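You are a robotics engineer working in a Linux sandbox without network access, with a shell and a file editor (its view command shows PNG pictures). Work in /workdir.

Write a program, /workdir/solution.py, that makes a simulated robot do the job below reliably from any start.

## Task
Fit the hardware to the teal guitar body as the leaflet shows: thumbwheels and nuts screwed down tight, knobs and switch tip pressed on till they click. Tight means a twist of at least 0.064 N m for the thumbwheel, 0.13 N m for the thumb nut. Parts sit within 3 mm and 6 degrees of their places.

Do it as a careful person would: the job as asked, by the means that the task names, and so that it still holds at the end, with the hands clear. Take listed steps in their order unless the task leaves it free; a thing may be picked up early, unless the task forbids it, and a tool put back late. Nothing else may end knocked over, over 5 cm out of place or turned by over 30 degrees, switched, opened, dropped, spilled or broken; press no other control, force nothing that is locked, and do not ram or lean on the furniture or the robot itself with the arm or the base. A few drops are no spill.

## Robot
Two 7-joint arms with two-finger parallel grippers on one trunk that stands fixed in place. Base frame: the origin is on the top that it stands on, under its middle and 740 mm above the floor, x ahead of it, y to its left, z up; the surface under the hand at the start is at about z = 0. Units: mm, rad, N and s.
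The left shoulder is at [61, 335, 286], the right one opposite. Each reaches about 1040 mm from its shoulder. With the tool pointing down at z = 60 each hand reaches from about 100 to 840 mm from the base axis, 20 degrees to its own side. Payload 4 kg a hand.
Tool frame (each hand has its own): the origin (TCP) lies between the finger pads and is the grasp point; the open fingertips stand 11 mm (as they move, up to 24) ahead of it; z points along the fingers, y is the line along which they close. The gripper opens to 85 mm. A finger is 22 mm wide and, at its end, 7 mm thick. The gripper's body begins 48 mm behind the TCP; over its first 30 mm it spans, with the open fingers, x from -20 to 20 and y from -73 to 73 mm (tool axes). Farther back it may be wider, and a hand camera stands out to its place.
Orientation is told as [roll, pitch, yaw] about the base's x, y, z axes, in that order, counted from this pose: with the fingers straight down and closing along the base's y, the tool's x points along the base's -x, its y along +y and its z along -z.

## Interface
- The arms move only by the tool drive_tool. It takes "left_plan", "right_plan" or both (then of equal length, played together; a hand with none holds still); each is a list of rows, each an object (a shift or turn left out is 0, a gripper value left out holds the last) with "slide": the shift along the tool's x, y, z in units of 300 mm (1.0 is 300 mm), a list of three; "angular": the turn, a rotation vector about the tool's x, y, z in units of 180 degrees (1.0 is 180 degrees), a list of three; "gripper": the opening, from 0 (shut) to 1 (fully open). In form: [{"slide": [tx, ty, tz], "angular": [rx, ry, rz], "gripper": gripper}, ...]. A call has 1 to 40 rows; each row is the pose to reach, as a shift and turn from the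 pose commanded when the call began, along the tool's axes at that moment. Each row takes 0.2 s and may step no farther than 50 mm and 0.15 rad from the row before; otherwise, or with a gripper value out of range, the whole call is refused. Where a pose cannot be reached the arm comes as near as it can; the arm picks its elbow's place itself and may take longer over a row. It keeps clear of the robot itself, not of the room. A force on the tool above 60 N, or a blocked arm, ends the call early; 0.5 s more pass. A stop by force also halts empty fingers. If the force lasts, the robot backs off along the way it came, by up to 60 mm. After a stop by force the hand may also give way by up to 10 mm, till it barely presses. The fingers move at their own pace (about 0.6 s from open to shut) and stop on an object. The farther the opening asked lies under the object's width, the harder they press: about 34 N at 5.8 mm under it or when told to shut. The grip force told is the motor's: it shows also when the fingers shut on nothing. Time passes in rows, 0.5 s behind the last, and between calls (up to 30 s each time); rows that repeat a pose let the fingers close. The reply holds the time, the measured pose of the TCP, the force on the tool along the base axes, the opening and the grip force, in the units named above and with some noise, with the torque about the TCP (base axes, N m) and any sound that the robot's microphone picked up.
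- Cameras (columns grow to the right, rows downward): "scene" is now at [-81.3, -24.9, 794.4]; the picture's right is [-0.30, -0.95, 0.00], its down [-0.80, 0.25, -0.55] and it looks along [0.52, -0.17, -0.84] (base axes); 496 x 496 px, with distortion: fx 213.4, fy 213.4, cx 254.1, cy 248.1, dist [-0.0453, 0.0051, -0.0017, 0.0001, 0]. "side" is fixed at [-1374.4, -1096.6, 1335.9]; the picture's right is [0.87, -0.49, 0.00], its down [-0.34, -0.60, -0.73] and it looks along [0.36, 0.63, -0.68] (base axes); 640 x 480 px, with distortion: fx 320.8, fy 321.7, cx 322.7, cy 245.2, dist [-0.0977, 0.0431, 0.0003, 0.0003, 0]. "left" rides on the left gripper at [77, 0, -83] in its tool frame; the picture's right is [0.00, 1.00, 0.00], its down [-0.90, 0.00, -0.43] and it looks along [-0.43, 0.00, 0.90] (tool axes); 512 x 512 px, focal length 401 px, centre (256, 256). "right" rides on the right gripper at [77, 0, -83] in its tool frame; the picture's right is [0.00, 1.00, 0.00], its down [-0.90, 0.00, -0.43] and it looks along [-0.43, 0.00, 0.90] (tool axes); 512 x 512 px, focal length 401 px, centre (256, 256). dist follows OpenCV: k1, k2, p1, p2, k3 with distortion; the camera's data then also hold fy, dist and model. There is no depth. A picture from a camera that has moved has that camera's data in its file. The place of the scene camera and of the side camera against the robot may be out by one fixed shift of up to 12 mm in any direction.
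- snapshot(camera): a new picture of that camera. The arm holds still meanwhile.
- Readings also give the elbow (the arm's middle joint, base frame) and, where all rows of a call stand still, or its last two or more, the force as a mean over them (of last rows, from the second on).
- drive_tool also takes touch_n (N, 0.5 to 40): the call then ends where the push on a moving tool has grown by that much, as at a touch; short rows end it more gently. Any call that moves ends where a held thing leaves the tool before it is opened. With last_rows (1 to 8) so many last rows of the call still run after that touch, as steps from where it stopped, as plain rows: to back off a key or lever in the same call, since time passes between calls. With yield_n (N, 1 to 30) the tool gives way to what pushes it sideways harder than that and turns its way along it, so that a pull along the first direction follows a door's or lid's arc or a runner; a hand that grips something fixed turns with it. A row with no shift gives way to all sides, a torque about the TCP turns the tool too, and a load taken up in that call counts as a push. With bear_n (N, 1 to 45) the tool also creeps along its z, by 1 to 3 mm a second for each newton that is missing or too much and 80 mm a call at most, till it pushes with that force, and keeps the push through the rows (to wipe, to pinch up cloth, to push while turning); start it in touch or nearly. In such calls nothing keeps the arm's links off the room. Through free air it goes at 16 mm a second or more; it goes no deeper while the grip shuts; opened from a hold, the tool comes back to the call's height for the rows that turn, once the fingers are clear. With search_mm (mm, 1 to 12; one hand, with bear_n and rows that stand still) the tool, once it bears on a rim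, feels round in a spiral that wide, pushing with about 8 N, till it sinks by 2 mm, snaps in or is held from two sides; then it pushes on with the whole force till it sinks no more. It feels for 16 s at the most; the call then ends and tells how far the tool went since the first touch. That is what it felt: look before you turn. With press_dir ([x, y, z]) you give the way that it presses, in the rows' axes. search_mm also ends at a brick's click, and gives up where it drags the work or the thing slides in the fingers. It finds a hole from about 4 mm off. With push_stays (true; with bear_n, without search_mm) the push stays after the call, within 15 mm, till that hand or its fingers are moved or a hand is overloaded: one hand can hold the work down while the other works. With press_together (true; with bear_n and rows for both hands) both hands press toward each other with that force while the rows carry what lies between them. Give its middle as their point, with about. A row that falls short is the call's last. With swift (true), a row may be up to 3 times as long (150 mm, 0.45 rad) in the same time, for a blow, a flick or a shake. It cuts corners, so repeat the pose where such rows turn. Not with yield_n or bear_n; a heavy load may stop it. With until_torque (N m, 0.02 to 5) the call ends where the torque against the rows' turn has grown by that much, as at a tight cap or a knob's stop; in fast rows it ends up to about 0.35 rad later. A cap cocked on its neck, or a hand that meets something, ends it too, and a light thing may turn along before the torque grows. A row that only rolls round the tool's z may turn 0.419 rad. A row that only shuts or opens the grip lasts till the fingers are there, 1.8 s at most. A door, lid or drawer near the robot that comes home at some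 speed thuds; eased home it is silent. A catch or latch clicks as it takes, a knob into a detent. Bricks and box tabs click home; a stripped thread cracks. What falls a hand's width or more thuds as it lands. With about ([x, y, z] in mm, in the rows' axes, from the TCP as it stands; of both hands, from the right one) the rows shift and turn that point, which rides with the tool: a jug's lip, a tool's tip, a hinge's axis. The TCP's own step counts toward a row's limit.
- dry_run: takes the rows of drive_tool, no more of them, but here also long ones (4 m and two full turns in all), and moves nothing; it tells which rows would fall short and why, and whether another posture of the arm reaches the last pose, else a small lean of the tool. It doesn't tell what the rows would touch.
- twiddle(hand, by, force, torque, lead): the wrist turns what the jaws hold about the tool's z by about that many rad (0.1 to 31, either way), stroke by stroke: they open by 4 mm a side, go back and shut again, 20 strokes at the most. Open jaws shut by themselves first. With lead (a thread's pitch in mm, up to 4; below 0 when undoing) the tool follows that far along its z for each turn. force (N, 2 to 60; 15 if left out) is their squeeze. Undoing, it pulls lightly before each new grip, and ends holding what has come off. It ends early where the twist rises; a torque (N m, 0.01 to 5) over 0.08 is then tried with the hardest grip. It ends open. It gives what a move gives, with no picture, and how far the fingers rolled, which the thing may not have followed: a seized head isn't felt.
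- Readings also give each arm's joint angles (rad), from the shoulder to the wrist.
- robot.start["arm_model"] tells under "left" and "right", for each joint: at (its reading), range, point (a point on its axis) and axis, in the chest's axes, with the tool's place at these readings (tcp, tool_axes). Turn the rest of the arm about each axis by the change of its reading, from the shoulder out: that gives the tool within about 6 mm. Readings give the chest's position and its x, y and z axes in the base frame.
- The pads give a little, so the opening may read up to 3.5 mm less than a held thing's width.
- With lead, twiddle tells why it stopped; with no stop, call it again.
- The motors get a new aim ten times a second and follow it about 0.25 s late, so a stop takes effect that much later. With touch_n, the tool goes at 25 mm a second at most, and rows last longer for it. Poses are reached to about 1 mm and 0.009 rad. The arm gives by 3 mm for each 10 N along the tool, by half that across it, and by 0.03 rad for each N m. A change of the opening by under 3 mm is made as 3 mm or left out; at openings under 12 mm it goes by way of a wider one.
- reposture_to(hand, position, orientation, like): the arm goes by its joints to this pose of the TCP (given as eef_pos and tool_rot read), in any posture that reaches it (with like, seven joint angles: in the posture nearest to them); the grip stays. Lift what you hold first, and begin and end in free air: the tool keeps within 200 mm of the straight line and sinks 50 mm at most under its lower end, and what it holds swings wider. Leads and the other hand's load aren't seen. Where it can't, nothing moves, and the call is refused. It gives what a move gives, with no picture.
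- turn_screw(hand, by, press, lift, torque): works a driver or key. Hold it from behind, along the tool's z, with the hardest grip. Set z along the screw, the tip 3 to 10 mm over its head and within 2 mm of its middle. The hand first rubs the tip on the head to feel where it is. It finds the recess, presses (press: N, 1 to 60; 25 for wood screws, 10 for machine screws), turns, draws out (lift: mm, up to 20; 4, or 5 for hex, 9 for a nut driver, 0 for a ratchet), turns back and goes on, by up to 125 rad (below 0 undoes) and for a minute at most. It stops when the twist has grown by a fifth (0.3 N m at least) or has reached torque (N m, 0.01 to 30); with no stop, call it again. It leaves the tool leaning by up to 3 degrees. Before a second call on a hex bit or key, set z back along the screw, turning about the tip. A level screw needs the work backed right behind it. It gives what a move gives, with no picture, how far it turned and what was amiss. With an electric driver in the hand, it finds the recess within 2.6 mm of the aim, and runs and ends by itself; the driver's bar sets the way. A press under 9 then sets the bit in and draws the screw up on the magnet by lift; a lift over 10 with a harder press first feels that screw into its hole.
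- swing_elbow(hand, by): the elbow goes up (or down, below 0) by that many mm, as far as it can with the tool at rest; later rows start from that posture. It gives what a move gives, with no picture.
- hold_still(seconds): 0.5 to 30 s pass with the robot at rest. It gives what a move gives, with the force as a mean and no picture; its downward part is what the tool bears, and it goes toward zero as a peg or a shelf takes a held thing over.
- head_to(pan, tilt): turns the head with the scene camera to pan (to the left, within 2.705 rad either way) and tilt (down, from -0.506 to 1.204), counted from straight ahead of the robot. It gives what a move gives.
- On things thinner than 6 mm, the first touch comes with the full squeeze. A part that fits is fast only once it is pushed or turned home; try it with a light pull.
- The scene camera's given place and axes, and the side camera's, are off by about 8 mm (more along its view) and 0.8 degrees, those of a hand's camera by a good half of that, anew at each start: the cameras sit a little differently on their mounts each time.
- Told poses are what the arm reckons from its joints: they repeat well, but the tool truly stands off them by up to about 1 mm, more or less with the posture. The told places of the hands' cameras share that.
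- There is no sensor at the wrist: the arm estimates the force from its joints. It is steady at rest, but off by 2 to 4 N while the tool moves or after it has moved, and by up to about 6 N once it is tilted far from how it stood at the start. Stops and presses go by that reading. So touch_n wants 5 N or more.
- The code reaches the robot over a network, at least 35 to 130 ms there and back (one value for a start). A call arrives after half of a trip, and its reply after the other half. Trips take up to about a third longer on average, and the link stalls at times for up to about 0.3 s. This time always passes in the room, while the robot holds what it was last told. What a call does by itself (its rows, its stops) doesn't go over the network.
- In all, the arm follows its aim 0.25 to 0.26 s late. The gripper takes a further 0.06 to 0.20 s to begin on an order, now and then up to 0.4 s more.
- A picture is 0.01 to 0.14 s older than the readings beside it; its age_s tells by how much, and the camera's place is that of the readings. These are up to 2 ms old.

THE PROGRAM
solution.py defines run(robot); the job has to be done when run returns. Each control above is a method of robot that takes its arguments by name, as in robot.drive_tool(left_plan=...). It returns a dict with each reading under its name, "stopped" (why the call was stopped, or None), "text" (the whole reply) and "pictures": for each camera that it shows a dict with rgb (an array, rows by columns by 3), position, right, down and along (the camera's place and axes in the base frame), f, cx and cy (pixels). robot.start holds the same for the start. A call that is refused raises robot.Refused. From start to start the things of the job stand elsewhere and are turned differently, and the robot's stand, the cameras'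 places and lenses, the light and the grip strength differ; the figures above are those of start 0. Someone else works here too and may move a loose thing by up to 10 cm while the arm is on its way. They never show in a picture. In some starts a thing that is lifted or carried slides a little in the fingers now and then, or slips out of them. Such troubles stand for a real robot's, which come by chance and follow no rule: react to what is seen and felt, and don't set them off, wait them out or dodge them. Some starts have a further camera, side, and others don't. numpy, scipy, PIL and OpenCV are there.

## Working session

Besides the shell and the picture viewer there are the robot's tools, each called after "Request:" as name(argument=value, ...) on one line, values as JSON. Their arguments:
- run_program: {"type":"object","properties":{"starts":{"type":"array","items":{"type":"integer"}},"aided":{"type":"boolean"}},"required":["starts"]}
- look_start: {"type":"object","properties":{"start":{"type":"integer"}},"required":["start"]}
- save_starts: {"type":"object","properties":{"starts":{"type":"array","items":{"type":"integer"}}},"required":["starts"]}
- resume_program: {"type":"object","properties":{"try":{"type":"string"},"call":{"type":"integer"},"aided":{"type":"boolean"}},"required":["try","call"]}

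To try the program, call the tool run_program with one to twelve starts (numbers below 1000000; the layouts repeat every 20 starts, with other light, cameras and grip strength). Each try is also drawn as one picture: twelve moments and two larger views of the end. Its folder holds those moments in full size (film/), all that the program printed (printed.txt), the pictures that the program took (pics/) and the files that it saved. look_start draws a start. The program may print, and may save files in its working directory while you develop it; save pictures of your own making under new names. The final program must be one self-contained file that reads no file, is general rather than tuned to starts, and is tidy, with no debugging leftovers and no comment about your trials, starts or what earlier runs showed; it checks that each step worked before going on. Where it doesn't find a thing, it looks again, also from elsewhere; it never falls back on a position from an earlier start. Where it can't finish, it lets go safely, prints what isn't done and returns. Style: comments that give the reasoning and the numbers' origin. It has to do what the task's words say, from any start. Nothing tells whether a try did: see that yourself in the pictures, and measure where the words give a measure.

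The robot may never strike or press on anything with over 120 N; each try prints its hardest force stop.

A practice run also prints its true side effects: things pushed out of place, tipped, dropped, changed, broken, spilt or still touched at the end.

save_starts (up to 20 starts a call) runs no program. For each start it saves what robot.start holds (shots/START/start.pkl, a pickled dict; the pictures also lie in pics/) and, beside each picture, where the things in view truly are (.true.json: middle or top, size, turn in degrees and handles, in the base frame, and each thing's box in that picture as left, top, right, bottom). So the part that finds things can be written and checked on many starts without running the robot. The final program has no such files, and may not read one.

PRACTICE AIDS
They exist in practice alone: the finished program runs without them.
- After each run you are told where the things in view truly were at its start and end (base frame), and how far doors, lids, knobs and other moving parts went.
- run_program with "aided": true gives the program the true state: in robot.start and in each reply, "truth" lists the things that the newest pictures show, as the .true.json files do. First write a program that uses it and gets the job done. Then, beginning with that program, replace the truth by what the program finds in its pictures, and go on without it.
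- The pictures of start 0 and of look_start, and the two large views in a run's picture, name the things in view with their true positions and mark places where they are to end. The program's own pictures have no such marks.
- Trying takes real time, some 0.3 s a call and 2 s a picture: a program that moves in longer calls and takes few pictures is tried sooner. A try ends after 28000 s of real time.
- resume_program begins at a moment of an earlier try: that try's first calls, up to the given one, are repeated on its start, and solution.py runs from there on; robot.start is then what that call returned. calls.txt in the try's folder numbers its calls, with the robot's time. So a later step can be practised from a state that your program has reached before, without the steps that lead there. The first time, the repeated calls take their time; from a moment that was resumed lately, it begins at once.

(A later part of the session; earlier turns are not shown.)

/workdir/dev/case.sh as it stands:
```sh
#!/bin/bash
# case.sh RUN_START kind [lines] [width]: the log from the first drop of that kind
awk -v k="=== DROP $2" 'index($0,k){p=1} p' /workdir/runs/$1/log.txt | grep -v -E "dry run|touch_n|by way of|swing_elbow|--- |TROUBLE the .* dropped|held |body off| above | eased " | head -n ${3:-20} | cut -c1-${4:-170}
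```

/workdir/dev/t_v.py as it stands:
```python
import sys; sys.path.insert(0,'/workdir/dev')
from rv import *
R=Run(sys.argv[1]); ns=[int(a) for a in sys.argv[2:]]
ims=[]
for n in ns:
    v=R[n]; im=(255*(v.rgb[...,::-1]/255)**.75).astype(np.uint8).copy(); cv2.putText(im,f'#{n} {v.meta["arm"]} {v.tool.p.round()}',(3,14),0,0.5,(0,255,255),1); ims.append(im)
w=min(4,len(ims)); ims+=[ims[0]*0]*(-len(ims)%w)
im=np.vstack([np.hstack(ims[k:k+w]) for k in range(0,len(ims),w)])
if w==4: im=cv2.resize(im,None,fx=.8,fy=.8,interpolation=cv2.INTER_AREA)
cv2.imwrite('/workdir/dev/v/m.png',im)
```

View /workdir/dev/v/m.png

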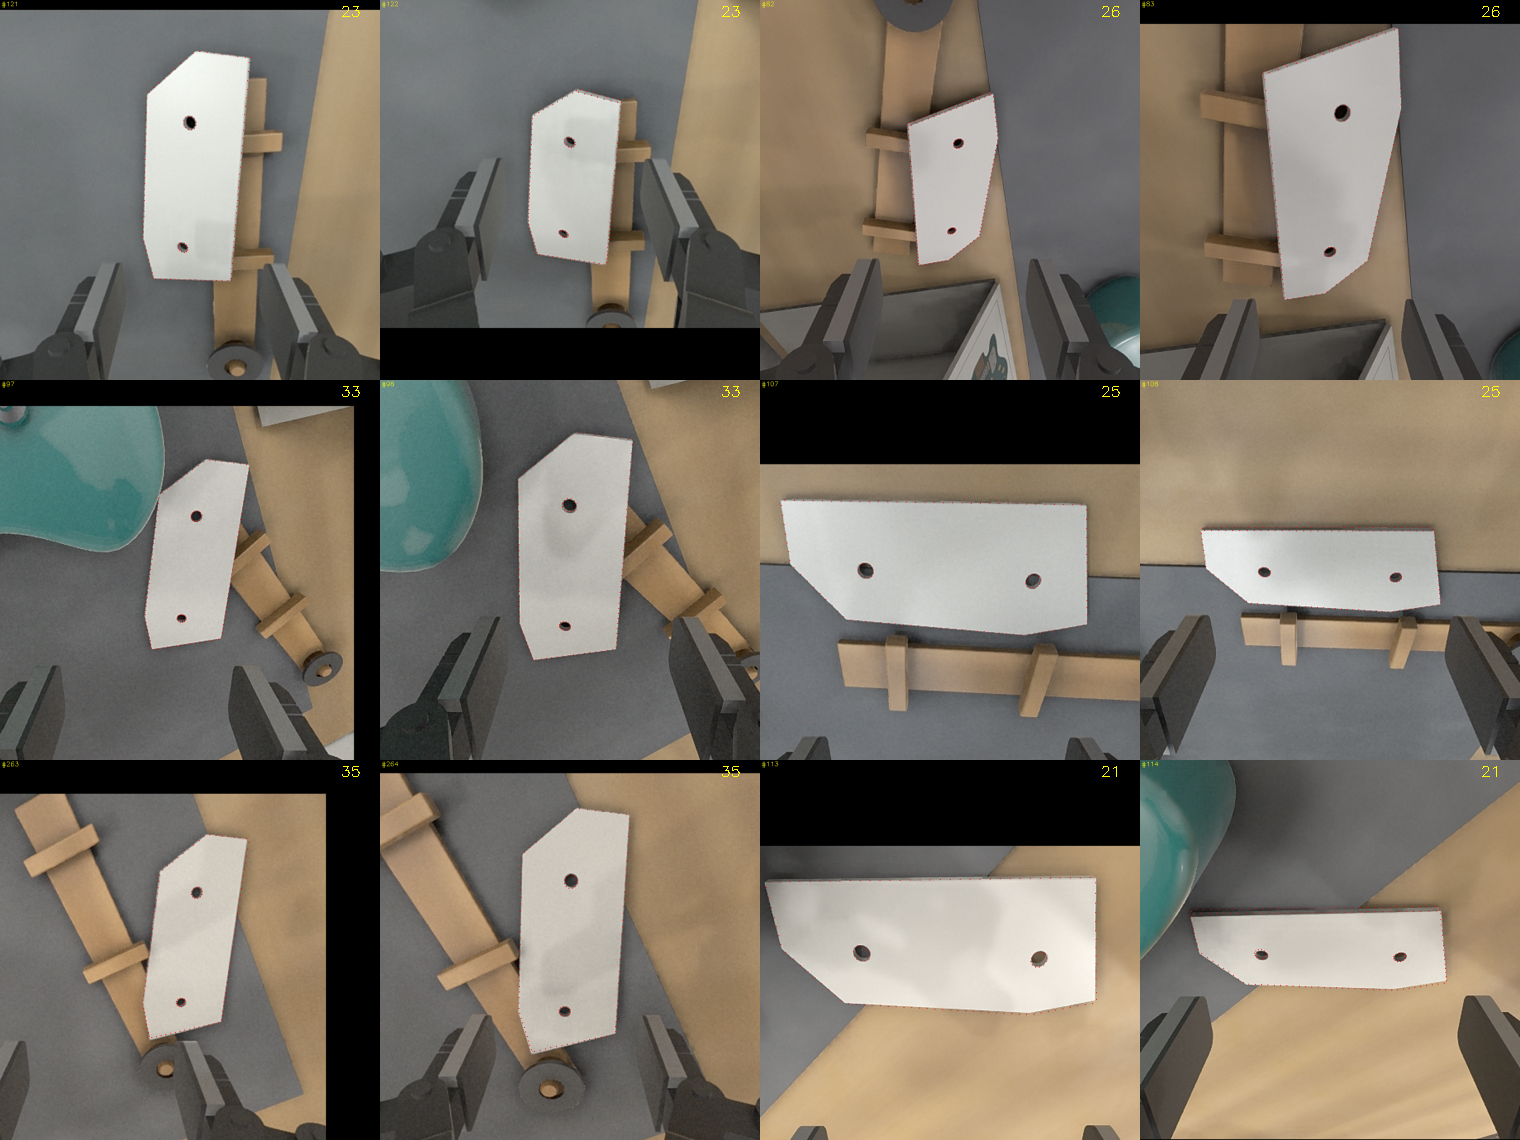

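```bash
cd /workdir; for r in 015 016 017 018 019; do for f in runs/${r}_start*/log.txt; do awk -v f=$f '/--- /{k=$4" "$5} /TROUBLE.*(left the|slipp|has left)/{printf "%s %s | ", substr(f,6,12), k}' $f; done; echo; done; dev/case.sh 020_start35 "bridge pickup" 22 190; dev/case.sh 020_start32 "bridge pickup" 30 190
```

```text
015_start13/ neck pickup | 
016_start20/ tone knob | 016_start21/ tailpiece [-91. | 016_start21/ neck pickup | 016_start21/ switch tip | 016_start29/ pickguard [ | 016_start32/ pickup ring | 016_start32/ pickguard [ | 016_start32/ switch tip | 


019_start44/ neck pickup | 019_start48/ pickup ring | 019_start49/ thumb nut | 019_start50/ pickup ring | 019_start51/ pickguard [ | 019_start52/ pickup ring | 019_start57/ pickup ring | 
   294 #35 === DROP bridge pickup row 21 at [ 378.39 -184.8   110.62] now [ 355.5 -141.7  109.9]
   310 #37 seek bridge pickup [(0.46, 344.0, -215.0, 19.0, 146), (0.43, 346.0, -215.0, 21.0, 90), (0.36, 341.0, -228.0, 12.0, 180)]
   333 #41 seek bridge pickup [(0.42, 346.0, -216.0, 20.0, 90), (0.41, 346.0, -215.0, 20.0, 90), (0.39, 495.0, -253.0, 13.0, 180)]
   360 #45 seek bridge pickup [(0.44, 346.0, -215.0, 20.0, 90), (0.44, 346.0, -216.0, 20.0, 90), (0.43, 346.0, -216.0, 20.0, 90)]
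   394 #49 seek bridge pickup [(0.46, 346.0, -216.0, 19.0, 90), (0.46, 346.0, -216.0, 19.0, 90), (0.45, 346.0, -216.0, 19.0, 90)]
   424 #53 seek bridge pickup [(0.62, 197.0, -303.0, 0.0, 180), (0.55, 196.0, -295.0, 7.0, 180), (0.46, 346.0, -216.0, 19.0, 90)]
   458 #57 seek bridge pickup [(0.62, 197.0, -303.0, -0.0, 180), (0.57, 196.0, -296.0, 6.0, 180), (0.46, 346.0, -216.0, 19.0, 90)]
   458 #57 found bridge pickup [ 345.85 -215.79   21.  ] 1.27 lies  0.46
   473 #57    truth {'name': 'neck pickup', 'centre': [358.0, -342.0, 13.0], 'yaw': -147.0, 'tilt': 0, 'foot_top_z': [2.0, 24.0]}
   473 #57    truth {'name': 'pickup ring', 'centre': [197.0, -304.0, 6.0], 'yaw': 13.0, 'tilt': 0, 'foot_top_z': [2.0, 10.0]}
   473 #57    truth {'name': 'bridge pickup', 'centre': [346.0, -215.0, 21.0], 'yaw': -106.0, 'tilt': 90, 'foot_top_z': [2.0, 40.0]}
   473 #57    truth {'name': 'pickup ring', 'centre': [332.0, -476.0, 5.0], 'yaw': -47.0, 'tilt': 2, 'foot_top_z': [0.0, 11.0]}
   473 #57 move bridge pickup right cost 2.87 w 22 lean -0.45 from [ 345.85 -215.79   21.  ] to [ 342.63 -226.31   21.  ]
   494 #59 loose bridge pickup at [ 344.13 -214.38   21.  ] off [-1.5   1.34 -0.  ] -0.95 match 0.4 paint 1.0
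   507 #61 seek bridge pickup [(0.59, 288.0, -248.0, 20.0, 90), (0.49, 288.0, -248.0, 20.0, 90), (0.42, 275.0, -260.0, 13.0, 180)]
   507 #61 found bridge pickup [ 287.89 -248.21   21.  ] 1.24 lies  0.59
   513 #61    truth {'name': 'neck pickup', 'centre': [358.0, -342.0, 13.0], 'yaw': -147.0, 'tilt': 0, 'foot_top_z': [2.0, 24.0]}
   513 #61    truth {'name': 'pickup ring', 'centre': [197.0, -304.0, 6.0], 'yaw': 13.0, 'tilt': 0, 'foot_top_z': [2.0, 10.0]}
   513 #61    truth {'name': 'bridge pickup', 'centre': [290.0, -249.0, 21.0], 'yaw': -153.0, 'tilt': 90, 'foot_top_z': [2.0, 40.0]}
   513 #61    truth {'name': 'pickup ring', 'centre': [332.0, -476.0, 5.0], 'yaw': -47.0, 'tilt': 2, 'foot_top_z': [0.0, 11.0]}
   513 #61 move bridge pickup left cost 0.47 w 22 lean 0.0 from [ 287.89 -248.21   21.  ] to [ 284.35 -258.62   21.  ]
   535 #63       wider [ 0.56  4.07 -3.87] [4.03 3.29 0.37] [0.74 0.67] [0.84 0.74]
   294 #35 === DROP bridge pickup row 13 at [ 291.   -410.04  112.67] now [ 294.2 -361.4  111.9]
   309 #37 seek bridge pickup [(0.66, 302.0, -423.0, 41.0, 0), (0.63, 301.0, -422.0, 40.0, 6), (0.39, 287.0, -441.0, 11.0, 180)]
   309 #37 found bridge pickup [ 302.11 -422.52   41.17] 3.04   0.66
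   314 #37    truth {'name': 'neck pickup', 'centre': [274.0, -695.0, 13.0], 'yaw': -165.0, 'tilt': 0, 'foot_top_z': [2.0, 24.0]}
   314 #37    truth {'name': 'pickup ring', 'centre': [101.0, -580.0, 5.0], 'yaw': 58.0, 'tilt': 1, 'foot_top_z': [0.0, 11.0]}
   314 #37    truth {'name': 'bridge pickup', 'centre': [303.0, -422.0, 41.0], 'yaw': -6.0, 'tilt': 0, 'foot_top_z': [30.0, 52.0]}
   314 #37    truth {'name': 'pickup ring', 'centre': [578.0, -583.0, 4.0], 'yaw': 33.0, 'tilt': 0, 'foot_top_z': [0.0, 8.0]}
   314 #37 move bridge pickup right cost 2.05 w 70 lean -0.15 from [ 302.11 -422.52   41.17] to [ 298.88 -238.73   34.08]
   325 #39 loose bridge pickup at [ 302.62 -421.96   42.4 ] off [0.51 0.56 1.23] 0.0 match 0.82 paint 1.0
   329 #39 down 0.43 [ 0.02 -0.19  0.43] lift 2.9
   333 #39 shut 70.0 of 70 moved [-0.18  0.01  0.63] lift 1.4
   340 #39 === DROP bridge pickup row 2 at [ 300.   -421.7   116.89] now [ 299.8 -402.5  116.5]
   353 #41 seek bridge pickup [(0.31, 452.0, -400.0, 12.0, 180), (0.27, 505.0, -369.0, 12.0, 180), (0.26, 532.0, -409.0, 12.0, 180)]
   382 #45 seek bridge pickup [(0.42, 433.0, -681.0, 20.0, 90), (0.32, 432.0, -677.0, 12.0, 180), (0.29, 457.0, -657.0, 20.0, 90)]
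   416 #49 seek bridge pickup [(0.42, 433.0, -680.0, 20.0, 90), (0.34, 66.0, 140.0, 20.0, 90), (0.33, 84.0, 123.0, 20.0, 90)]
   446 #53 seek bridge pickup [(0.34, 66.0, 140.0, 19.0, 90), (0.33, 84.0, 123.0, 19.0, 90), (0.31, 433.0, -680.0, 20.0, 90)]
   485 #57 seek bridge pickup [(0.26, 431.0, -682.0, -8.0, 174), (0.26, 431.0, -682.0, -8.0, 174), (0.26, 431.0, -690.0, -17.0, 90)]
   514 #61 seek bridge pickup [(0.39, 452.0, 161.0, 12.0, 180), (0.37, 463.0, 158.0, 20.0, 90), (0.34, 436.0, 178.0, 12.0, 180)]
   514 #61 found bridge pickup [451.62 161.31  13.  ] 0.0  inverted 0.39
   527 #61    truth {'name': 'neck pickup', 'centre': [274.0, -695.0, 13.0], 'yaw': -165.0, 'tilt': 0, 'foot_top_z': [2.0, 24.0]}
   527 #61    truth {'name': 'pickup ring', 'centre': [101.0, -580.0, 5.0], 'yaw': 58.0, 'tilt': 1, 'foot_top_z': [0.0, 11.0]}
   527 #61    truth {'name': 'bridge pickup', 'centre': [303.0, -443.0, 34.0], 'yaw': 0.0, 'tilt': 45, 'foot_top_z': [1.0, 66.0]}
   527 #61    truth {'name': 'pickup ring', 'centre': [578.0, -583.0, 4.0], 'yaw': 33.0, 'tilt': 0, 'foot_top_z': [0.0, 8.0]}
   527 #61 move bridge pickup left cost 0.22 w 38.0 lean 0.0 from [451.62 161.31  13.  ] to [451.62 161.31  24.  ]
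   540 #63 loose bridge pickup at [446.51 152.18  13.  ] off [-5.11 -9.13  0.  ] -0.0 match 0.36 paint 1.0
   551 #65 seek bridge pickup [(0.42, 288.0, 62.0, 20.0, 90), (0.32, 434.0, 180.0, 12.0, 180), (0.32, 450.0, 164.0, 12.0, 180)]
   571 #69 seek bridge pickup [(0.42, 288.0, 60.0, 20.0, 90), (0.33, 456.0, -176.0, 20.0, 90), (0.32, 448.0, 162.0, 10.0, 180)]
   596 #73 seek bridge pickup [(0.41, 288.0, 60.0, 22.0, 90), (0.35, 76.0, 118.0, 20.0, 90), (0.33, 456.0, -176.0, 20.0, 90)]
   646 #77 seek bridge pickup [(0.43, 288.0, 60.0, 24.0, 90), (0.33, 448.0, 163.0, 4.0, 180), (0.31, 432.0, 179.0, 6.0, 180)]
   683 #81 seek bridge pickup [(0.42, 288.0, 60.0, 25.0, 90), (0.34, 448.0, 163.0, 2.0, 180), (0.34, 432.0, 179.0, 4.0, 180)]
```

```bash
cd /workdir; dev/case.sh 020_start35 "bridge pickup" 60 170 | sed -n 23,60p | grep -v "truth.*ring\|truth.*neck"; python dev/t_v.py 020_start32 40 41 42 43; cp dev/v/m.png dev/v/a.png; python dev/t_v.py 020_start36 54 55 56 57;  cp dev/v/m.png dev/v/b.png; python dev/t_v.py 020_start35 36 37 131 132; python -c "
import cv2,numpy as np
cv2.imwrite('/workdir/dev/v/m.png',np.vstack([cv2.imread('/workdir/dev/v/%s.png'%k) for k in 'abm']))"
```

```text
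   535 #63 loose bridge pickup at [ 290.71 -248.75   21.  ] off [ 2.89 -0.57 -0.  ] 0.81 match 0.7 paint 1.0
   543 #63 down -0.27 [ 0.17 -0.01 -0.27] lift 1.6
   546 #63 shut 21.9 of 22 moved [ 0.27 -0.21 -0.07] lift 1.4
   577 #64 met [-0.38 -0.1   7.88] 0.31 [-0.4 -1.1 -1. ]
   580 #64 TROUBLE the right hand does not get round the bridge pickup
   603 #65 put down 2.06 2.6
   608 #65 move bridge pickup left cost 0.3 w 22 lean 0.0 from [564.27 352.03  18.97] to [575.27 352.03  18.97]
   616 #67       wider [-0.03 -2.56 -1.46] [0.   0.   0.01] [0.69 0.74] [0.91 0.84]
   616 #67 loose bridge pickup at [565.05 366.08  19.  ] off [ 0.78 14.04  0.03] 2.65 match 0.78 paint 1.0
   616 #67 move bridge pickup left cost 0.29 w 22 lean 0.0 from [565.05 366.08  19.  ] to [576.05 366.06  19.  ]
   626 #69 loose bridge pickup at [565.13 364.57  17.19] off [ 0.08 -1.42 -1.81] 0.87 match 0.87 paint 1.0
   632 #69 down -0.36 [ 0.02  0.33 -0.36] lift 2.6
   635 #69 shut 21.9 of 22 moved [ 0.02  0.43 -0.26] lift 2.5
   654 #70        drive_tool {} -> None | right hand out of reach, approached as far as the arm can: row 2 (row 2: joint 4, 6 at its end (1 is at the shoulder); short by 
   659 #70 TROUBLE the right arm was stopped: a row was out of reach
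   676 #71 put down -0.21 -0.4
   680 #71 move bridge pickup left cost 0.01 w 22 lean 0.0 from [564.14 352.96  18.93] to [564.14 341.96  18.93]
   698 #73 loose bridge pickup at [567.23 353.21  17.57] off [ 3.28  0.24 -1.35] -2.66 match 0.83 paint 1.0
   704 #73 down -0.14 [ 0.08 -0.01 -0.14] lift 2.6
   707 #73 shut 21.9 of 22 moved [ 0.18 -0.01  0.16] lift 2.2
   724 #74 TROUBLE the right arm has no free way to [ 457. -185.  194.]
   742 #75 put down 3.38 6.1
   752 #75 move bridge pickup left cost 0.01 w 22 lean 0.0 from [564.07 352.52  18.98] to [564.07 341.52  18.98]
   769 #77 loose bridge pickup at [568.06 354.69  17.28] off [ 4.15  2.17 -1.7 ] 0.91 match 0.84 paint 1.0
   769 #77 move bridge pickup left cost 0.01 w 22 lean 0.0 from [568.06 354.69  19.  ] to [568.22 343.69  19.  ]
   786 #79 loose bridge pickup at [567.88 354.63  17.93] off [-0.17 -0.06 -1.07] 0.88 match 0.84 paint 1.0
   792 #79 down -0.01 [ 0.12 -0.18 -0.01] lift 0.8
   796 #79 shut 21.9 of 22 moved [ 0.02 -0.28  0.09] lift 0.9
   810 #80 TROUBLE the right arm has no free way to [305.  -8. 351.]
   831 #81 put down 3.52 5.6
   841 #81 move bridge pickup left cost 0.3 w 22 lean 0.0 from [564.31 352.44  18.98] to [553.31 352.44  18.98]
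   865 #83 loose bridge pickup at [562.94 352.69  17.08] off [-1.38  0.24 -1.9 ] -1.9 match 0.86 paint 1.0
   871 #83 down -0.25 [-0.02  0.51 -0.25] lift 1.3
   874 #83 shut 21.9 of 22 moved [-0.32  0.51 -0.55] lift 1.2
   887 #84 TROUBLE the right arm has no free way to [ 413. -184.  161.]
   901 #85 put down -0.59 0.2
   905 #85 move bridge pickup left cost 0.3 w 22 lean 0.0 from [564.11 352.54  19.  ] to [553.11 352.54  19.  ]
   920 #87 loose bridge pickup at [565.19 350.17  19.  ] off [ 1.09 -2.44 -0.  ] -2.61 match 0.81 paint 1.0
```

View /workdir/dev/v/m.png

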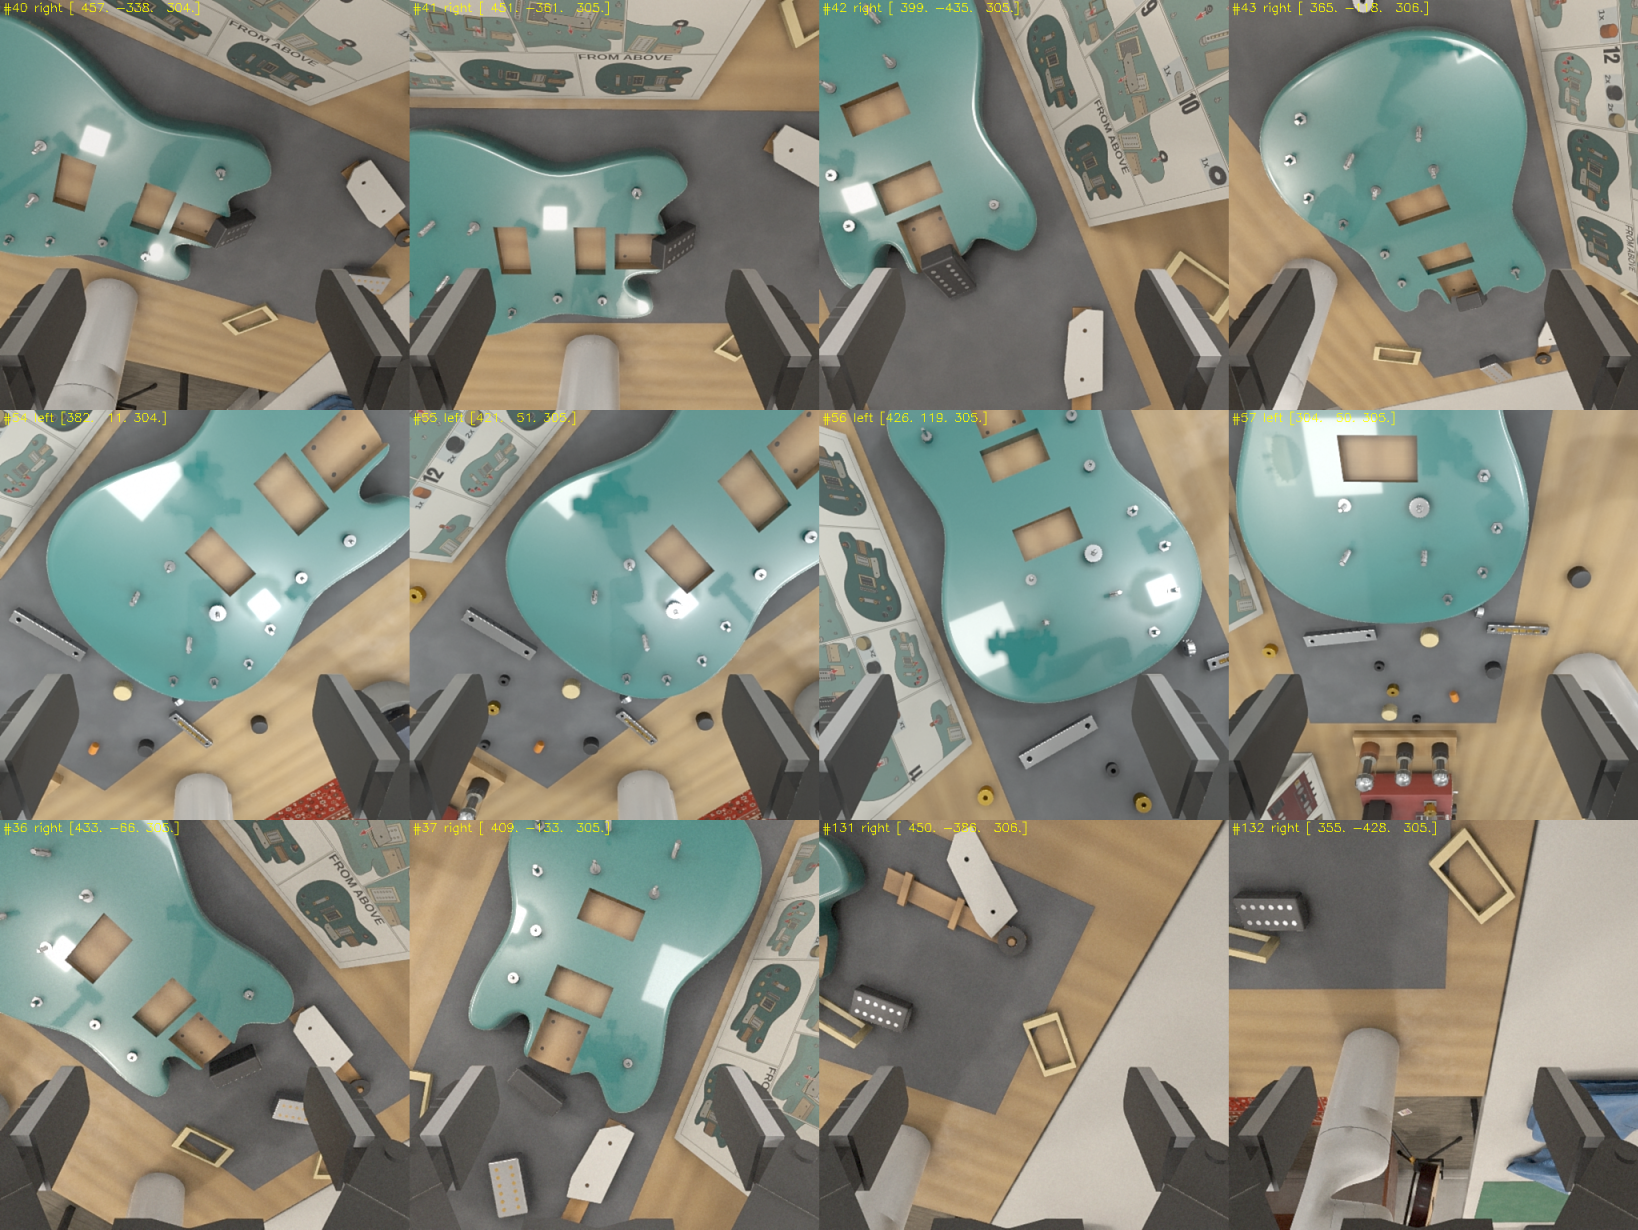

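```bash
cd /workdir; grep -E " met |no free way|does not get round|out of reach$|no room to turn" runs/020_start*/log.txt | grep -v "   drive_tool\|   swing" | sed 's/runs.020_start//; s/.log.txt//' | cut -c1-120; echo; grep -h -E " found " runs/020_start*/log.txt | awk '$2!="#33" && $1>240' | sed -E 's/.* found //; s/\[[^]]*\] *-?[0-9.]+//; s/ *[0-9.]+$//' | sort | uniq -c
```

```text
23:   722 #79 met [ 0.24  0.28 -0.64] 0.28 [-0.6  1.5  0.5]
23:  1269 #124 TROUBLE the fingers met something 5 mm above the grip on the pickguard
25:  1129 #101 TROUBLE the fingers met something 4 mm above the grip on the pickguard
32:  1678 #180 TROUBLE the fingers met something 13 mm above the grip on the pickguard
35:   577 #64 met [-0.38 -0.1   7.88] 0.31 [-0.4 -1.1 -1. ]
35:   580 #64 TROUBLE the right hand does not get round the bridge pickup
35:   659 #70 TROUBLE the right arm was stopped: a row was out of reach
35:   724 #74 TROUBLE the right arm has no free way to [ 457. -185.  194.]
35:   810 #80 TROUBLE the right arm has no free way to [305.  -8. 351.]
35:   887 #84 TROUBLE the right arm has no free way to [ 413. -184.  161.]
35:   953 #88 met [ 0.36 -0.41  0.07] 0.25 [ 2.8 -2.2 -1.1]
35:  1057 #94 met [-0.16 -0.6   0.42] 0.18 [ 1.4 -1.8  3. ]
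35:  2405 #256 TROUBLE the fingers met something 6 mm above the grip on the pickguard
35:  2489 #262 TROUBLE the fingers met something 7 mm above the grip on the pickguard
36:  1308 #117 TROUBLE the right arm was stopped on its way: a row was out of reach

      6 bridge
      7 bridge pickup
      2 bridge pickup   inverted
      3 bridge pickup  lies
      7 neck pickup
      2 neck pickup   inverted
      1 neck pickup  lies
     10 pickguard
     19 pickup ring
     14 spacer
      2 spacer  lies
     10 switch ring
      7 switch tip
      2 switch tip  lies
      7 tailpiece
     13 thumb nut
      1 thumb nut  lies
     16 thumbwheel
     16 tone knob
     14 volume knob
      1 volume knob  lies
```

```bash
cd /workdir; cat src/e_edges.py src/f_body.py src/b_view.py
```

```text
# ---------------------------------------------------------------- fitting shapes to edges

class Edges:
    """Points on a thing's edges, each with the edge's direction and the normals of its two faces.

    A smooth edge, as between the facets of a cylinder, shows only where it is the silhouette."""

    def __init__(self, points, tangents, faces, smooth):
        self.points, self.tangents, self.faces, self.smooth = points, tangents, faces, smooth

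    def __add__(self, other):
        return Edges(*map(np.concatenate, zip(vars(self).values(), vars(other).values())))

    def __getitem__(self, chosen):
        return Edges(*(values[chosen] for values in vars(self).values()))

    def moved(self, pose):
        return Edges(pose.apply(self.points), self.tangents @ pose.R.T, self.faces @ pose.R.T, self.smooth)

    def seen_from(self, eye):
        facing = (unit(eye - self.points)[:, None] * self.faces).sum(-1)
        return np.where(self.smooth, facing.prod(1) < 0, facing.max(1) > 0.2)


def join(edges):
    return functools.reduce(Edges.__add__, edges)


def edge(start, end, faces, smooth=False):
    count = math.ceil(np.linalg.norm(end - start) / 3)
    points = start + np.outer((np.arange(count) + 0.5) / count, end - start)
    return Edges(points, np.tile(unit(end - start), (count, 1)), np.tile(faces, (count, 1, 1)), np.full(count, smooth))


def lifted(polygon, z):
    return np.column_stack([polygon, np.full(len(polygon), float(z))])


def rim(polygon, z, face=UP, walled=False):
    """The edge round a counter-clockwise polygon on a level face; walled if the face ends there."""
    corners = lifted(polygon, z)
    return join(edge(a, b, [face, np.cross(unit(b - a), UP) if walled else face])
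                for a, b in zip(corners, np.roll(corners, -1, 0)))


def solid(polygon, low, high, rounding=0.0):
    """The edges of an upright prism. A rounded top edge shows halfway round its bend, 0.3 radii in and down."""
    corners = lifted(polygon, low)
    walls = np.cross(unit(np.roll(corners, -1, 0) - corners), UP)
    uprights = [edge(corner, corner + (high - low - rounding) * UP, faces, len(polygon) > 8)
                for corner, faces in zip(corners, zip(walls, np.roll(walls, 1, 0)))]
    top = polygon * (1 - 0.6 * rounding / np.ptp(polygon, axis=0))
    return join([rim(top, high - 0.3 * rounding, UP, True), rim(polygon, low, -UP, True), *uprights])


def contrast(steps):
    return np.linalg.norm(steps, axis=-1)


def trace(view, edges, reach, strength=contrast):
    """Look across each edge, up to reach pixels, for the strongest step in colour.

    Returns which points are in view, the pixels found, the direction searched and the strengths."""
    pixels = view.project(edges.points)
    along = unit(view.project(edges.points + 0.1 * edges.tangents) - pixels)
    across = along[:, ::-1] * [-1, 1]
    shown = view.shows(pixels) & edges.seen_from(view.camera.p)
    pixels, along, across = pixels[shown], along[shown], across[shown]
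    offsets = np.arange(-reach - 1, reach + 1.1, 0.25)
    lines = pixels[:, None] + offsets[:, None] * across[:, None]
    profile = view.colours(np.array([lines + k * along[:, None] for k in (-1, 0, 1)])).mean(0)
    steps, offsets = strength(profile[:, 8:] - profile[:, :-8]), offsets[4:-4]
    # Of two edges the nearer is preferred, and a slope at the window's end is no edge.
    peaks = (steps[:, 1:-1] >= steps[:, :-2]) & (steps[:, 1:-1] > steps[:, 2:])
    merit = peaks * steps[:, 1:-1] / (1 + 2 * (offsets[1:-1] / reach) ** 2)
    row, k = np.arange(len(steps)), merit.argmax(1) + 1
    before, best, after = steps[row, k - 1], steps[row, k], steps[row, k + 1]
    fine = np.clip(0.125 * (before - after) / np.minimum(before - 2 * best + after, -1e-6), -0.2, 0.2)
    return shown, pixels + (offsets[k] + fine)[:, None] * across, across, np.maximum(best, 0) * peaks.any(1)


def fit_edges(scene, spread, reaches, strength=contrast):
    """Find the values x for which scene(x), a list of (view, edges), lies on the pictures' edges.

    spread is how far each value may be expected from 0. Returns x and, for each view, the number
    of points in view and how many of them lie on an edge."""
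    spread = np.maximum(spread, 1e-6)
    x = np.zeros(len(spread))
    for reach in reaches:
        traced = [trace(view, edges, reach, strength) for view, edges in scene(x)]

        def misses(values):
            return np.concatenate([((view.project(edges.points[shown]) - pixels) * across).sum(1)
                                   for (view, edges), (shown, pixels, across, _) in zip(scene(values), traced)])

        miss = misses(x)
        slopes = np.stack([misses(x + step) - miss for step in np.diag(spread) * 1e-3], 1) * 1e3
        clear = clearness(np.concatenate([t[3] for t in traced]))
        # Cauchy weights; the fit is linear enough to keep one set of slopes while they settle.
        step = np.zeros(len(x))
        for scale in (reach, reach / 2, reach / 4, reach / 4, reach / 4):
            weights = clear / (scale ** 2 + (miss + slopes @ step) ** 2)
            step = -np.linalg.solve(slopes.T * weights @ slopes + np.eye(len(x)), slopes.T * weights @ miss + x / spread)
        x = x + step * spread
    on_edge = clear * np.exp(-(miss + slopes @ step) ** 2 / 2)
    counts = [len(t[3]) for t in traced]
    return x, np.array(counts), np.array([part.sum() for part in np.split(on_edge, np.cumsum(counts)[:-1])])


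def clearness(strength):
    """0 to 1. The pictures' grain makes steps of up to about 8 of 255 levels."""
    return strength ** 4 / (strength ** 4 + 12.0 ** 4)


def nudged(pose, x, axes=np.eye(3)):
    """The pose shifted by x[:3] and turned about its origin by x[3:6], both along these axes."""
    return Pose(pose.p + axes @ x[:3], turn(axes @ x[3:6]) @ pose.R)


def alignment(view, points, tangents):
    """How well the picture's edges run along these tangents, summed over the last axis; each counts up to 1."""
    pixels = view.project(points)
    shown = view.shows(pixels)
    if not shown.any():
        return shown.sum(-1)
    dx, dy = np.moveaxis(unit(view.project(points + 0.1 * tangents) - pixels), -1, 0)
    cosine, sine = np.moveaxis(sample(view.directions(), pixels), -1, 0)
    return ((cosine * (dx * dx - dy * dy) + sine * 2 * dx * dy) * shown).sum(-1)


def agreement(view, edges, shifts, most=1000):
    """For each shift, the alignment of the edges that face the camera, estimated from at most so many points."""
    edges = edges[edges.seen_from(view.camera.p)]
    every = 1 + len(edges.points) // most
    return every * alignment(view, edges.points[::every] + shifts[:, None], edges.tangents[::every])


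def roam(views, edges, pose, spread):
    """A random search over all six freedoms that narrows down on its best tries. Returns the best pose."""
    random, edges = np.random.default_rng(0), edges[::1 + len(edges.points) // 70]
    tries = random.normal(0, spread, (3000, 6))
    for _ in range(9):
        axes = np.swapaxes(Rotation.from_rotvec(tries[:, 3:]).as_matrix() @ pose.R, 1, 2)
        points = edges.points @ axes + pose.p + tries[:, None, :3]
        best = tries[np.argsort(-sum(alignment(view, points, edges.tangents @ axes) for view in views))[:40]]
        # New tries scatter round the best ones half as widely as these do round their mean.
        scatter = random.multivariate_normal(np.zeros(6), np.cov(best.T) / 4, 600)
        tries = np.vstack([best, random.choice(best, 600) + scatter])
    return nudged(pose, best[0])


def locate(views, edges, pose, spread, axes=np.eye(3), x=(0,), y=(0,), z=(0,), roll=(0,), pitch=(0,), yaw=(0,)):
    """Fit a rigid shape to the pictures, starting from the best of all these nudges to its pose.

    Returns the pose and, for each view, a match from 0 to 1: the share of the edges that lie where
    the pose puts them and run its way. What is out of view counts against it beyond half of the shape."""
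    shifts, turns = np.array(list(itertools.product(x, y, z)), float), list(itertools.product(roll, pitch, yaw))
    start = pose
    if len(shifts) * len(turns) > 1:
        turned = [edges.moved(nudged(pose, np.r_[0.0, 0, 0, angles], axes)) for angles in turns]
        scores = np.array([sum(agreement(view, shape, shifts @ axes.T, 150) for view in views) for shape in turned])
        i, j = np.unravel_index(scores.argmax(), scores.shape)
        start = nudged(pose, np.r_[shifts[j], turns[i]], axes)

    def scene(values):
        moved = edges.moved(nudged(start, values, axes))
        return [(view, moved) for view in views]

    values, shown, found = fit_edges(scene, spread, (4, 3, 2, 2))
    along, facing = np.array([(max(0, agreement(view, shape, np.zeros((1, 3)))[0]), shape.seen_from(view.camera.p).sum())
                              for view, shape in scene(values)]).T
    return nudged(start, values, axes), np.sqrt(found * along) / np.maximum(shown, facing / 2 + 1)


def span(reach, step=1.0):
    """Even steps through 0 that reach about so far to each side."""
    count = round(reach / step)
    return np.arange(-count, count + 1) * step


# ---------------------------------------------------------------- the guitar body

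# The body's frame: the origin is the middle of the bridge pickup's cavity on the top face, x points
# to the neck. All sizes were measured in the hand cameras' pictures.
MAT_TOP, BODY_TOP = 2.0, 46.0
OUTLINE = np.array([
    (-187, 0), (-182, 55), (-165, 98), (-135, 132), (-100, 148), (-70, 151), (-35, 141), (5, 119), (35, 107),
    (65, 105), (110, 114), (160, 125), (190, 117), (212, 88), (205, 70), (188, 50), (190, 27), (190, -30),
    (160, -35), (146, -50), (155, -68), (178, -82), (182, -98), (165, -112), (120, -112), (65, -105),
    (30, -111), (-10, -132), (-45, -148), (-80, -152), (-120, -141), (-160, -106), (-181, -58)], float)
CAVITIES = [box(39.3, 71.2), box(39.3, 71.2, 97)]
NECK_POCKET = box(50, 53.7, 153.1)
POCKET_EDGES = rim(NECK_POCKET, 0)[rim(NECK_POCKET, 0).points[:, 0] < 175]     # it is open towards the neck
RECESS_EDGES = rim(CAVITIES[0], 0) + rim(CAVITIES[1], 0) + POCKET_EDGES
POSTS, STUDS = [(-41, -37), (-41, 37)], [(-91, -41), (-91, 41)]
POTS = [(-13, -98), (-63, -116), (-113, -106), (-148, -68)]
PINS, SWITCH = [(52, -72), (112, -75)], (152, 84)
# What stands on the body, as (polygon, foot, top). Shafts show 0.5 mm thinner than they are.
FITTINGS = [(circle(diameter, *at, corners=16), low, high) for places, diameter, low, high in (
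    (POSTS, 12, 0, 2), (POSTS, 4.5, 2, 19.5), (STUDS, 5.5, 0, 30), (POTS, 5.3, 2, 13.5),
    (PINS, 12, 0, 6), (PINS, 3.5, 6, 13.5), ([SWITCH], 11, 0, 6), ([SWITCH], 3, 6, 20)) for at in places]
FITTINGS += [(circle(11, corners=6)[::-1, ::-1] + at, 0, 2) for at in POTS]
LANDMARKS = join([RECESS_EDGES, *(solid(*fitting) for fitting in FITTINGS)])


def wood_to_teal(steps):
    return steps @ [-1.0, 1.0, 1.0]


def spot_body(view, grid, yaws):
    """Match the outline to the picture's teal. Returns the score (about 1 for the body) and the pose."""
    pixels = view.project(grid.at(BODY_TOP))
    red, green, blue = np.moveaxis(view.colours(pixels), -1, 0)
    teal = (green > 1.15 * red + 3) & (blue > 1.03 * red)
    # The varnish mirrors the lamps, so white counts neither for nor against.
    glare = np.minimum(red, blue) > (np.median(green[teal]) if teal.any() else 255)
    evidence = (np.where(teal, 1.0, np.where(glare, 0.0, -1.0)) * view.shows(pixels)).astype(np.float32)
    patch = Grid((-260, -260), (260 + grid.cell / 2,) * 2, grid.cell)
    border = np.ones((int(40 / grid.cell) | 1,) * 2)
    matches = []
    for yaw in yaws:
        outline, *recesses = [polygon @ turn_z(yaw)[:2, :2].T for polygon in [OUTLINE, NECK_POCKET] + CAVITIES]
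        inside = patch.fill(outline)
        template = (1.5 * inside - 0.5 * cv2.dilate(inside, border) - 4.0 * patch.fill(*recesses)) / inside.sum()
        scores = cv2.filter2D(evidence, -1, template.astype(np.float32), borderType=cv2.BORDER_CONSTANT)
        matches.append((scores.max(), upright([*grid.xy.reshape(-1, 2)[scores.argmax()], BODY_TOP], yaw)))
    return max(matches, key=lambda match: match[0])


def respot_body(view, body, reach):
    grid = Grid(body.p[:2] - 260 - reach, body.p[:2] + 260 + reach, 3)
    return spot_body(view, grid, body.yaw + np.radians(np.arange(-30, 31, 2)))


def calibrate(views, body):
    """Fit the camera's mount and the body's pose to the recesses' edges, seen from all round.

    Returns both, and the share of the edges that were found where the fit puts them."""
    def scene(x):
        edges = RECESS_EDGES.moved(nudged(body, x[6:]))
        return [(view.remount(x[:6]), edges) for view in views]

    # An arm that reaches the body in few ways cannot tell its height from the camera's, so that is held tightly.
    body, spread = Pose([*body.p[:2], BODY_TOP], body.R), [6, 6, 8, 0.012, 0.012, 0.012, 10, 10, 0.15, 0, 0, 0.05]
    x, shown, found = fit_edges(scene, spread, (25, 25, 20, 16, 12, 8, 6, 4, 3, 2), wood_to_teal)
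    return x[:6], nudged(body, x[6:]), found.sum() / max(shown.sum(), 1)


def mat_colour(views, body):
    """The mat is the dull, dark ground round the body."""
    around = body.apply(lifted(np.vstack([OUTLINE * 1.12, OUTLINE * 1.2]), MAT_TOP - BODY_TOP))
    colours = np.vstack([view.colours(view.project(around))[view.shows(view.project(around))] for view in views])
    dull = (colours.max(1) < 1.35 * colours.min(1)) & (colours[:, 1] < 140)
    if dull.sum() < 8:
        raise Trouble('the mat round the body is not in view')
    return np.median(colours[dull], 0)


# ---------------------------------------------------------------- pictures

CAMERA_TILT = math.atan2(0.43, 0.90)    # with this lean a hand camera looks straight down
HAND_CAMERA = Pose((77, 0, -83), turn_y(-CAMERA_TILT) @ turn_z(math.pi / 2))    # from the data sheet


class View:
    """One picture with its camera."""

    def __init__(self, picture):
        self.picture = np.array(picture['rgb'], np.uint8)
        u, _, vt = np.linalg.svd(np.array([picture['right'], picture['down'], picture['along']]).T)
        self.camera = self.told = Pose(picture['position'], u @ vt)
        self.focal = np.array([picture['f'], picture.get('fy', picture['f'])])
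        self.centre = np.array([picture['cx'], picture['cy']])
        self.dist = picture.get('dist')
        self.usable = np.pad(np.ones(np.subtract(self.picture.shape[:2], 6), np.uint8), 3)
        self.grey = None        # the colour that the mat has in this camera's pictures
        self.tool = None        # the pose of the tool that carried the camera

    @property
    def rgb(self):
        return self.picture.astype(np.float32)

    def remount(self, mount):
        """mount is the shift and the turn by which the camera stands off its told place."""
        self.camera = self.told @ Pose(mount[:3], turn(mount[3:]))
        return self

    def hide(self, corners, margin=0):
        """Leave out what a convex thing with these corners covers, and a margin of so many pixels."""
        silhouette = cv2.convexHull(self.project(corners).astype(np.int32))
        cv2.fillConvexPoly(self.usable, silhouette, 0)
        cv2.polylines(self.usable, [silhouette], True, 0, 1 + 2 * margin)

    def project(self, points):
        c = self.camera.local(points)
        xy = c[..., :2] / np.maximum(c[..., 2:], 1e-3)
        if self.dist is not None:
            k1, k2, p1, p2, k3 = self.dist
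            x, y = np.moveaxis(np.clip(xy, -2, 2), -1, 0)
            r = x * x + y * y
            s = 1 + r * (k1 + r * (k2 + r * k3))
            xy = np.stack([x * s + 2 * p1 * x * y + p2 * (r + 2 * x * x),
                           y * s + 2 * p2 * x * y + p1 * (r + 2 * y * y)], -1)
        return np.clip(self.centre + self.focal * xy, -1e4, 1e4)

    def colours(self, pixels):
        return sample(self.rgb, pixels)

    def shows(self, pixels):
        return sample(self.usable, pixels, cv2.INTER_NEAREST, cv2.BORDER_CONSTANT) > 0

    def tones(self, rgb):
        """Colours against the mat's, as logarithms: how light, how warm (red over blue), how lime."""
        red, green, blue = np.moveaxis(np.log(rgb / self.grey + 0.03), -1, 0)
        return np.stack([green, red - blue, green - (red + blue) / 2], -1)

    def footprint(self):
        """The piece of the table that it shows, up to 520 mm from the camera."""
        rays = np.array([(x, y, 1) for x in (-0.64, 0.64) for y in (-0.64, 0.6)]) @ self.camera.R.T
        corners = self.camera.p + rays * np.minimum(self.camera.p[2] / np.maximum(-rays[:, 2:], 1e-3), 520)
        return Grid(corners.min(0)[:2], corners.max(0)[:2], 1)

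    @functools.lru_cache(maxsize=8)
    def directions(self):
        return directions(self.rgb, 1.3, 1.2)


def directions(picture, blur, grain):
    """The direction of the edge at each pixel, as cosine and sine of its doubled angle.

    Doubling makes dark-to-light and light-to-dark alike. The length is about 1 for any slope steeper
    than grain (levels a pixel), so that black on grey counts like white on grey."""
    picture = cv2.GaussianBlur(picture, (0, 0), blur)
    dx, dy = cv2.Sobel(picture, -1, 1, 0, scale=1 / 8), cv2.Sobel(picture, -1, 0, 1, scale=1 / 8)
    xx, yy, xy = (cv2.transform(a * b, np.ones((1, 3))) for a, b in ((dx, dx), (dy, dy), (dx, dy)))
    return np.dstack([yy - xx, -2 * xy]) / (xx + yy + grain ** 2)[..., None]


def sample(image, pixels, how=cv2.INTER_LINEAR, border=cv2.BORDER_REPLICATE):
    """The image's values at pixels (..., 2). remap takes only 32767 a side, hence the folding."""
    flat = np.asarray(pixels, np.float32).reshape(-1, 2)
    folded = np.resize(flat, (len(flat) // 256 + 1, 256, 2))
    values = cv2.remap(image, folded, None, how, borderMode=border)
    return values.reshape((-1,) + image.shape[2:])[:len(flat)].reshape(pixels.shape[:-1] + image.shape[2:])


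class Grid:
    """Square cells on a level plane; the first index runs along x."""

    def __init__(self, low, high, cell):
        self.low, self.cell = np.array(low, float), cell
        self.xy = np.stack(np.meshgrid(np.arange(low[0], high[0], cell),
                                       np.arange(low[1], high[1], cell), indexing='ij'), -1)
        self.shape = self.xy.shape[:2]

    def at(self, z):
        return np.dstack([self.xy, np.full(self.shape, float(z))])

    def pixels(self, points):
        return ((np.asarray(points)[..., :2] - self.low) / self.cell)[..., ::-1]

    def lookup(self, values, points):
        return sample(values, self.pixels(points), cv2.INTER_NEAREST)

    def fill(self, *polygons):
        mask = np.zeros(self.shape, np.uint8)
        for polygon in polygons:
            cv2.fillPoly(mask, [np.round(self.pixels(polygon) * 16).astype(np.int32)], 1, shift=4)
        return mask
```

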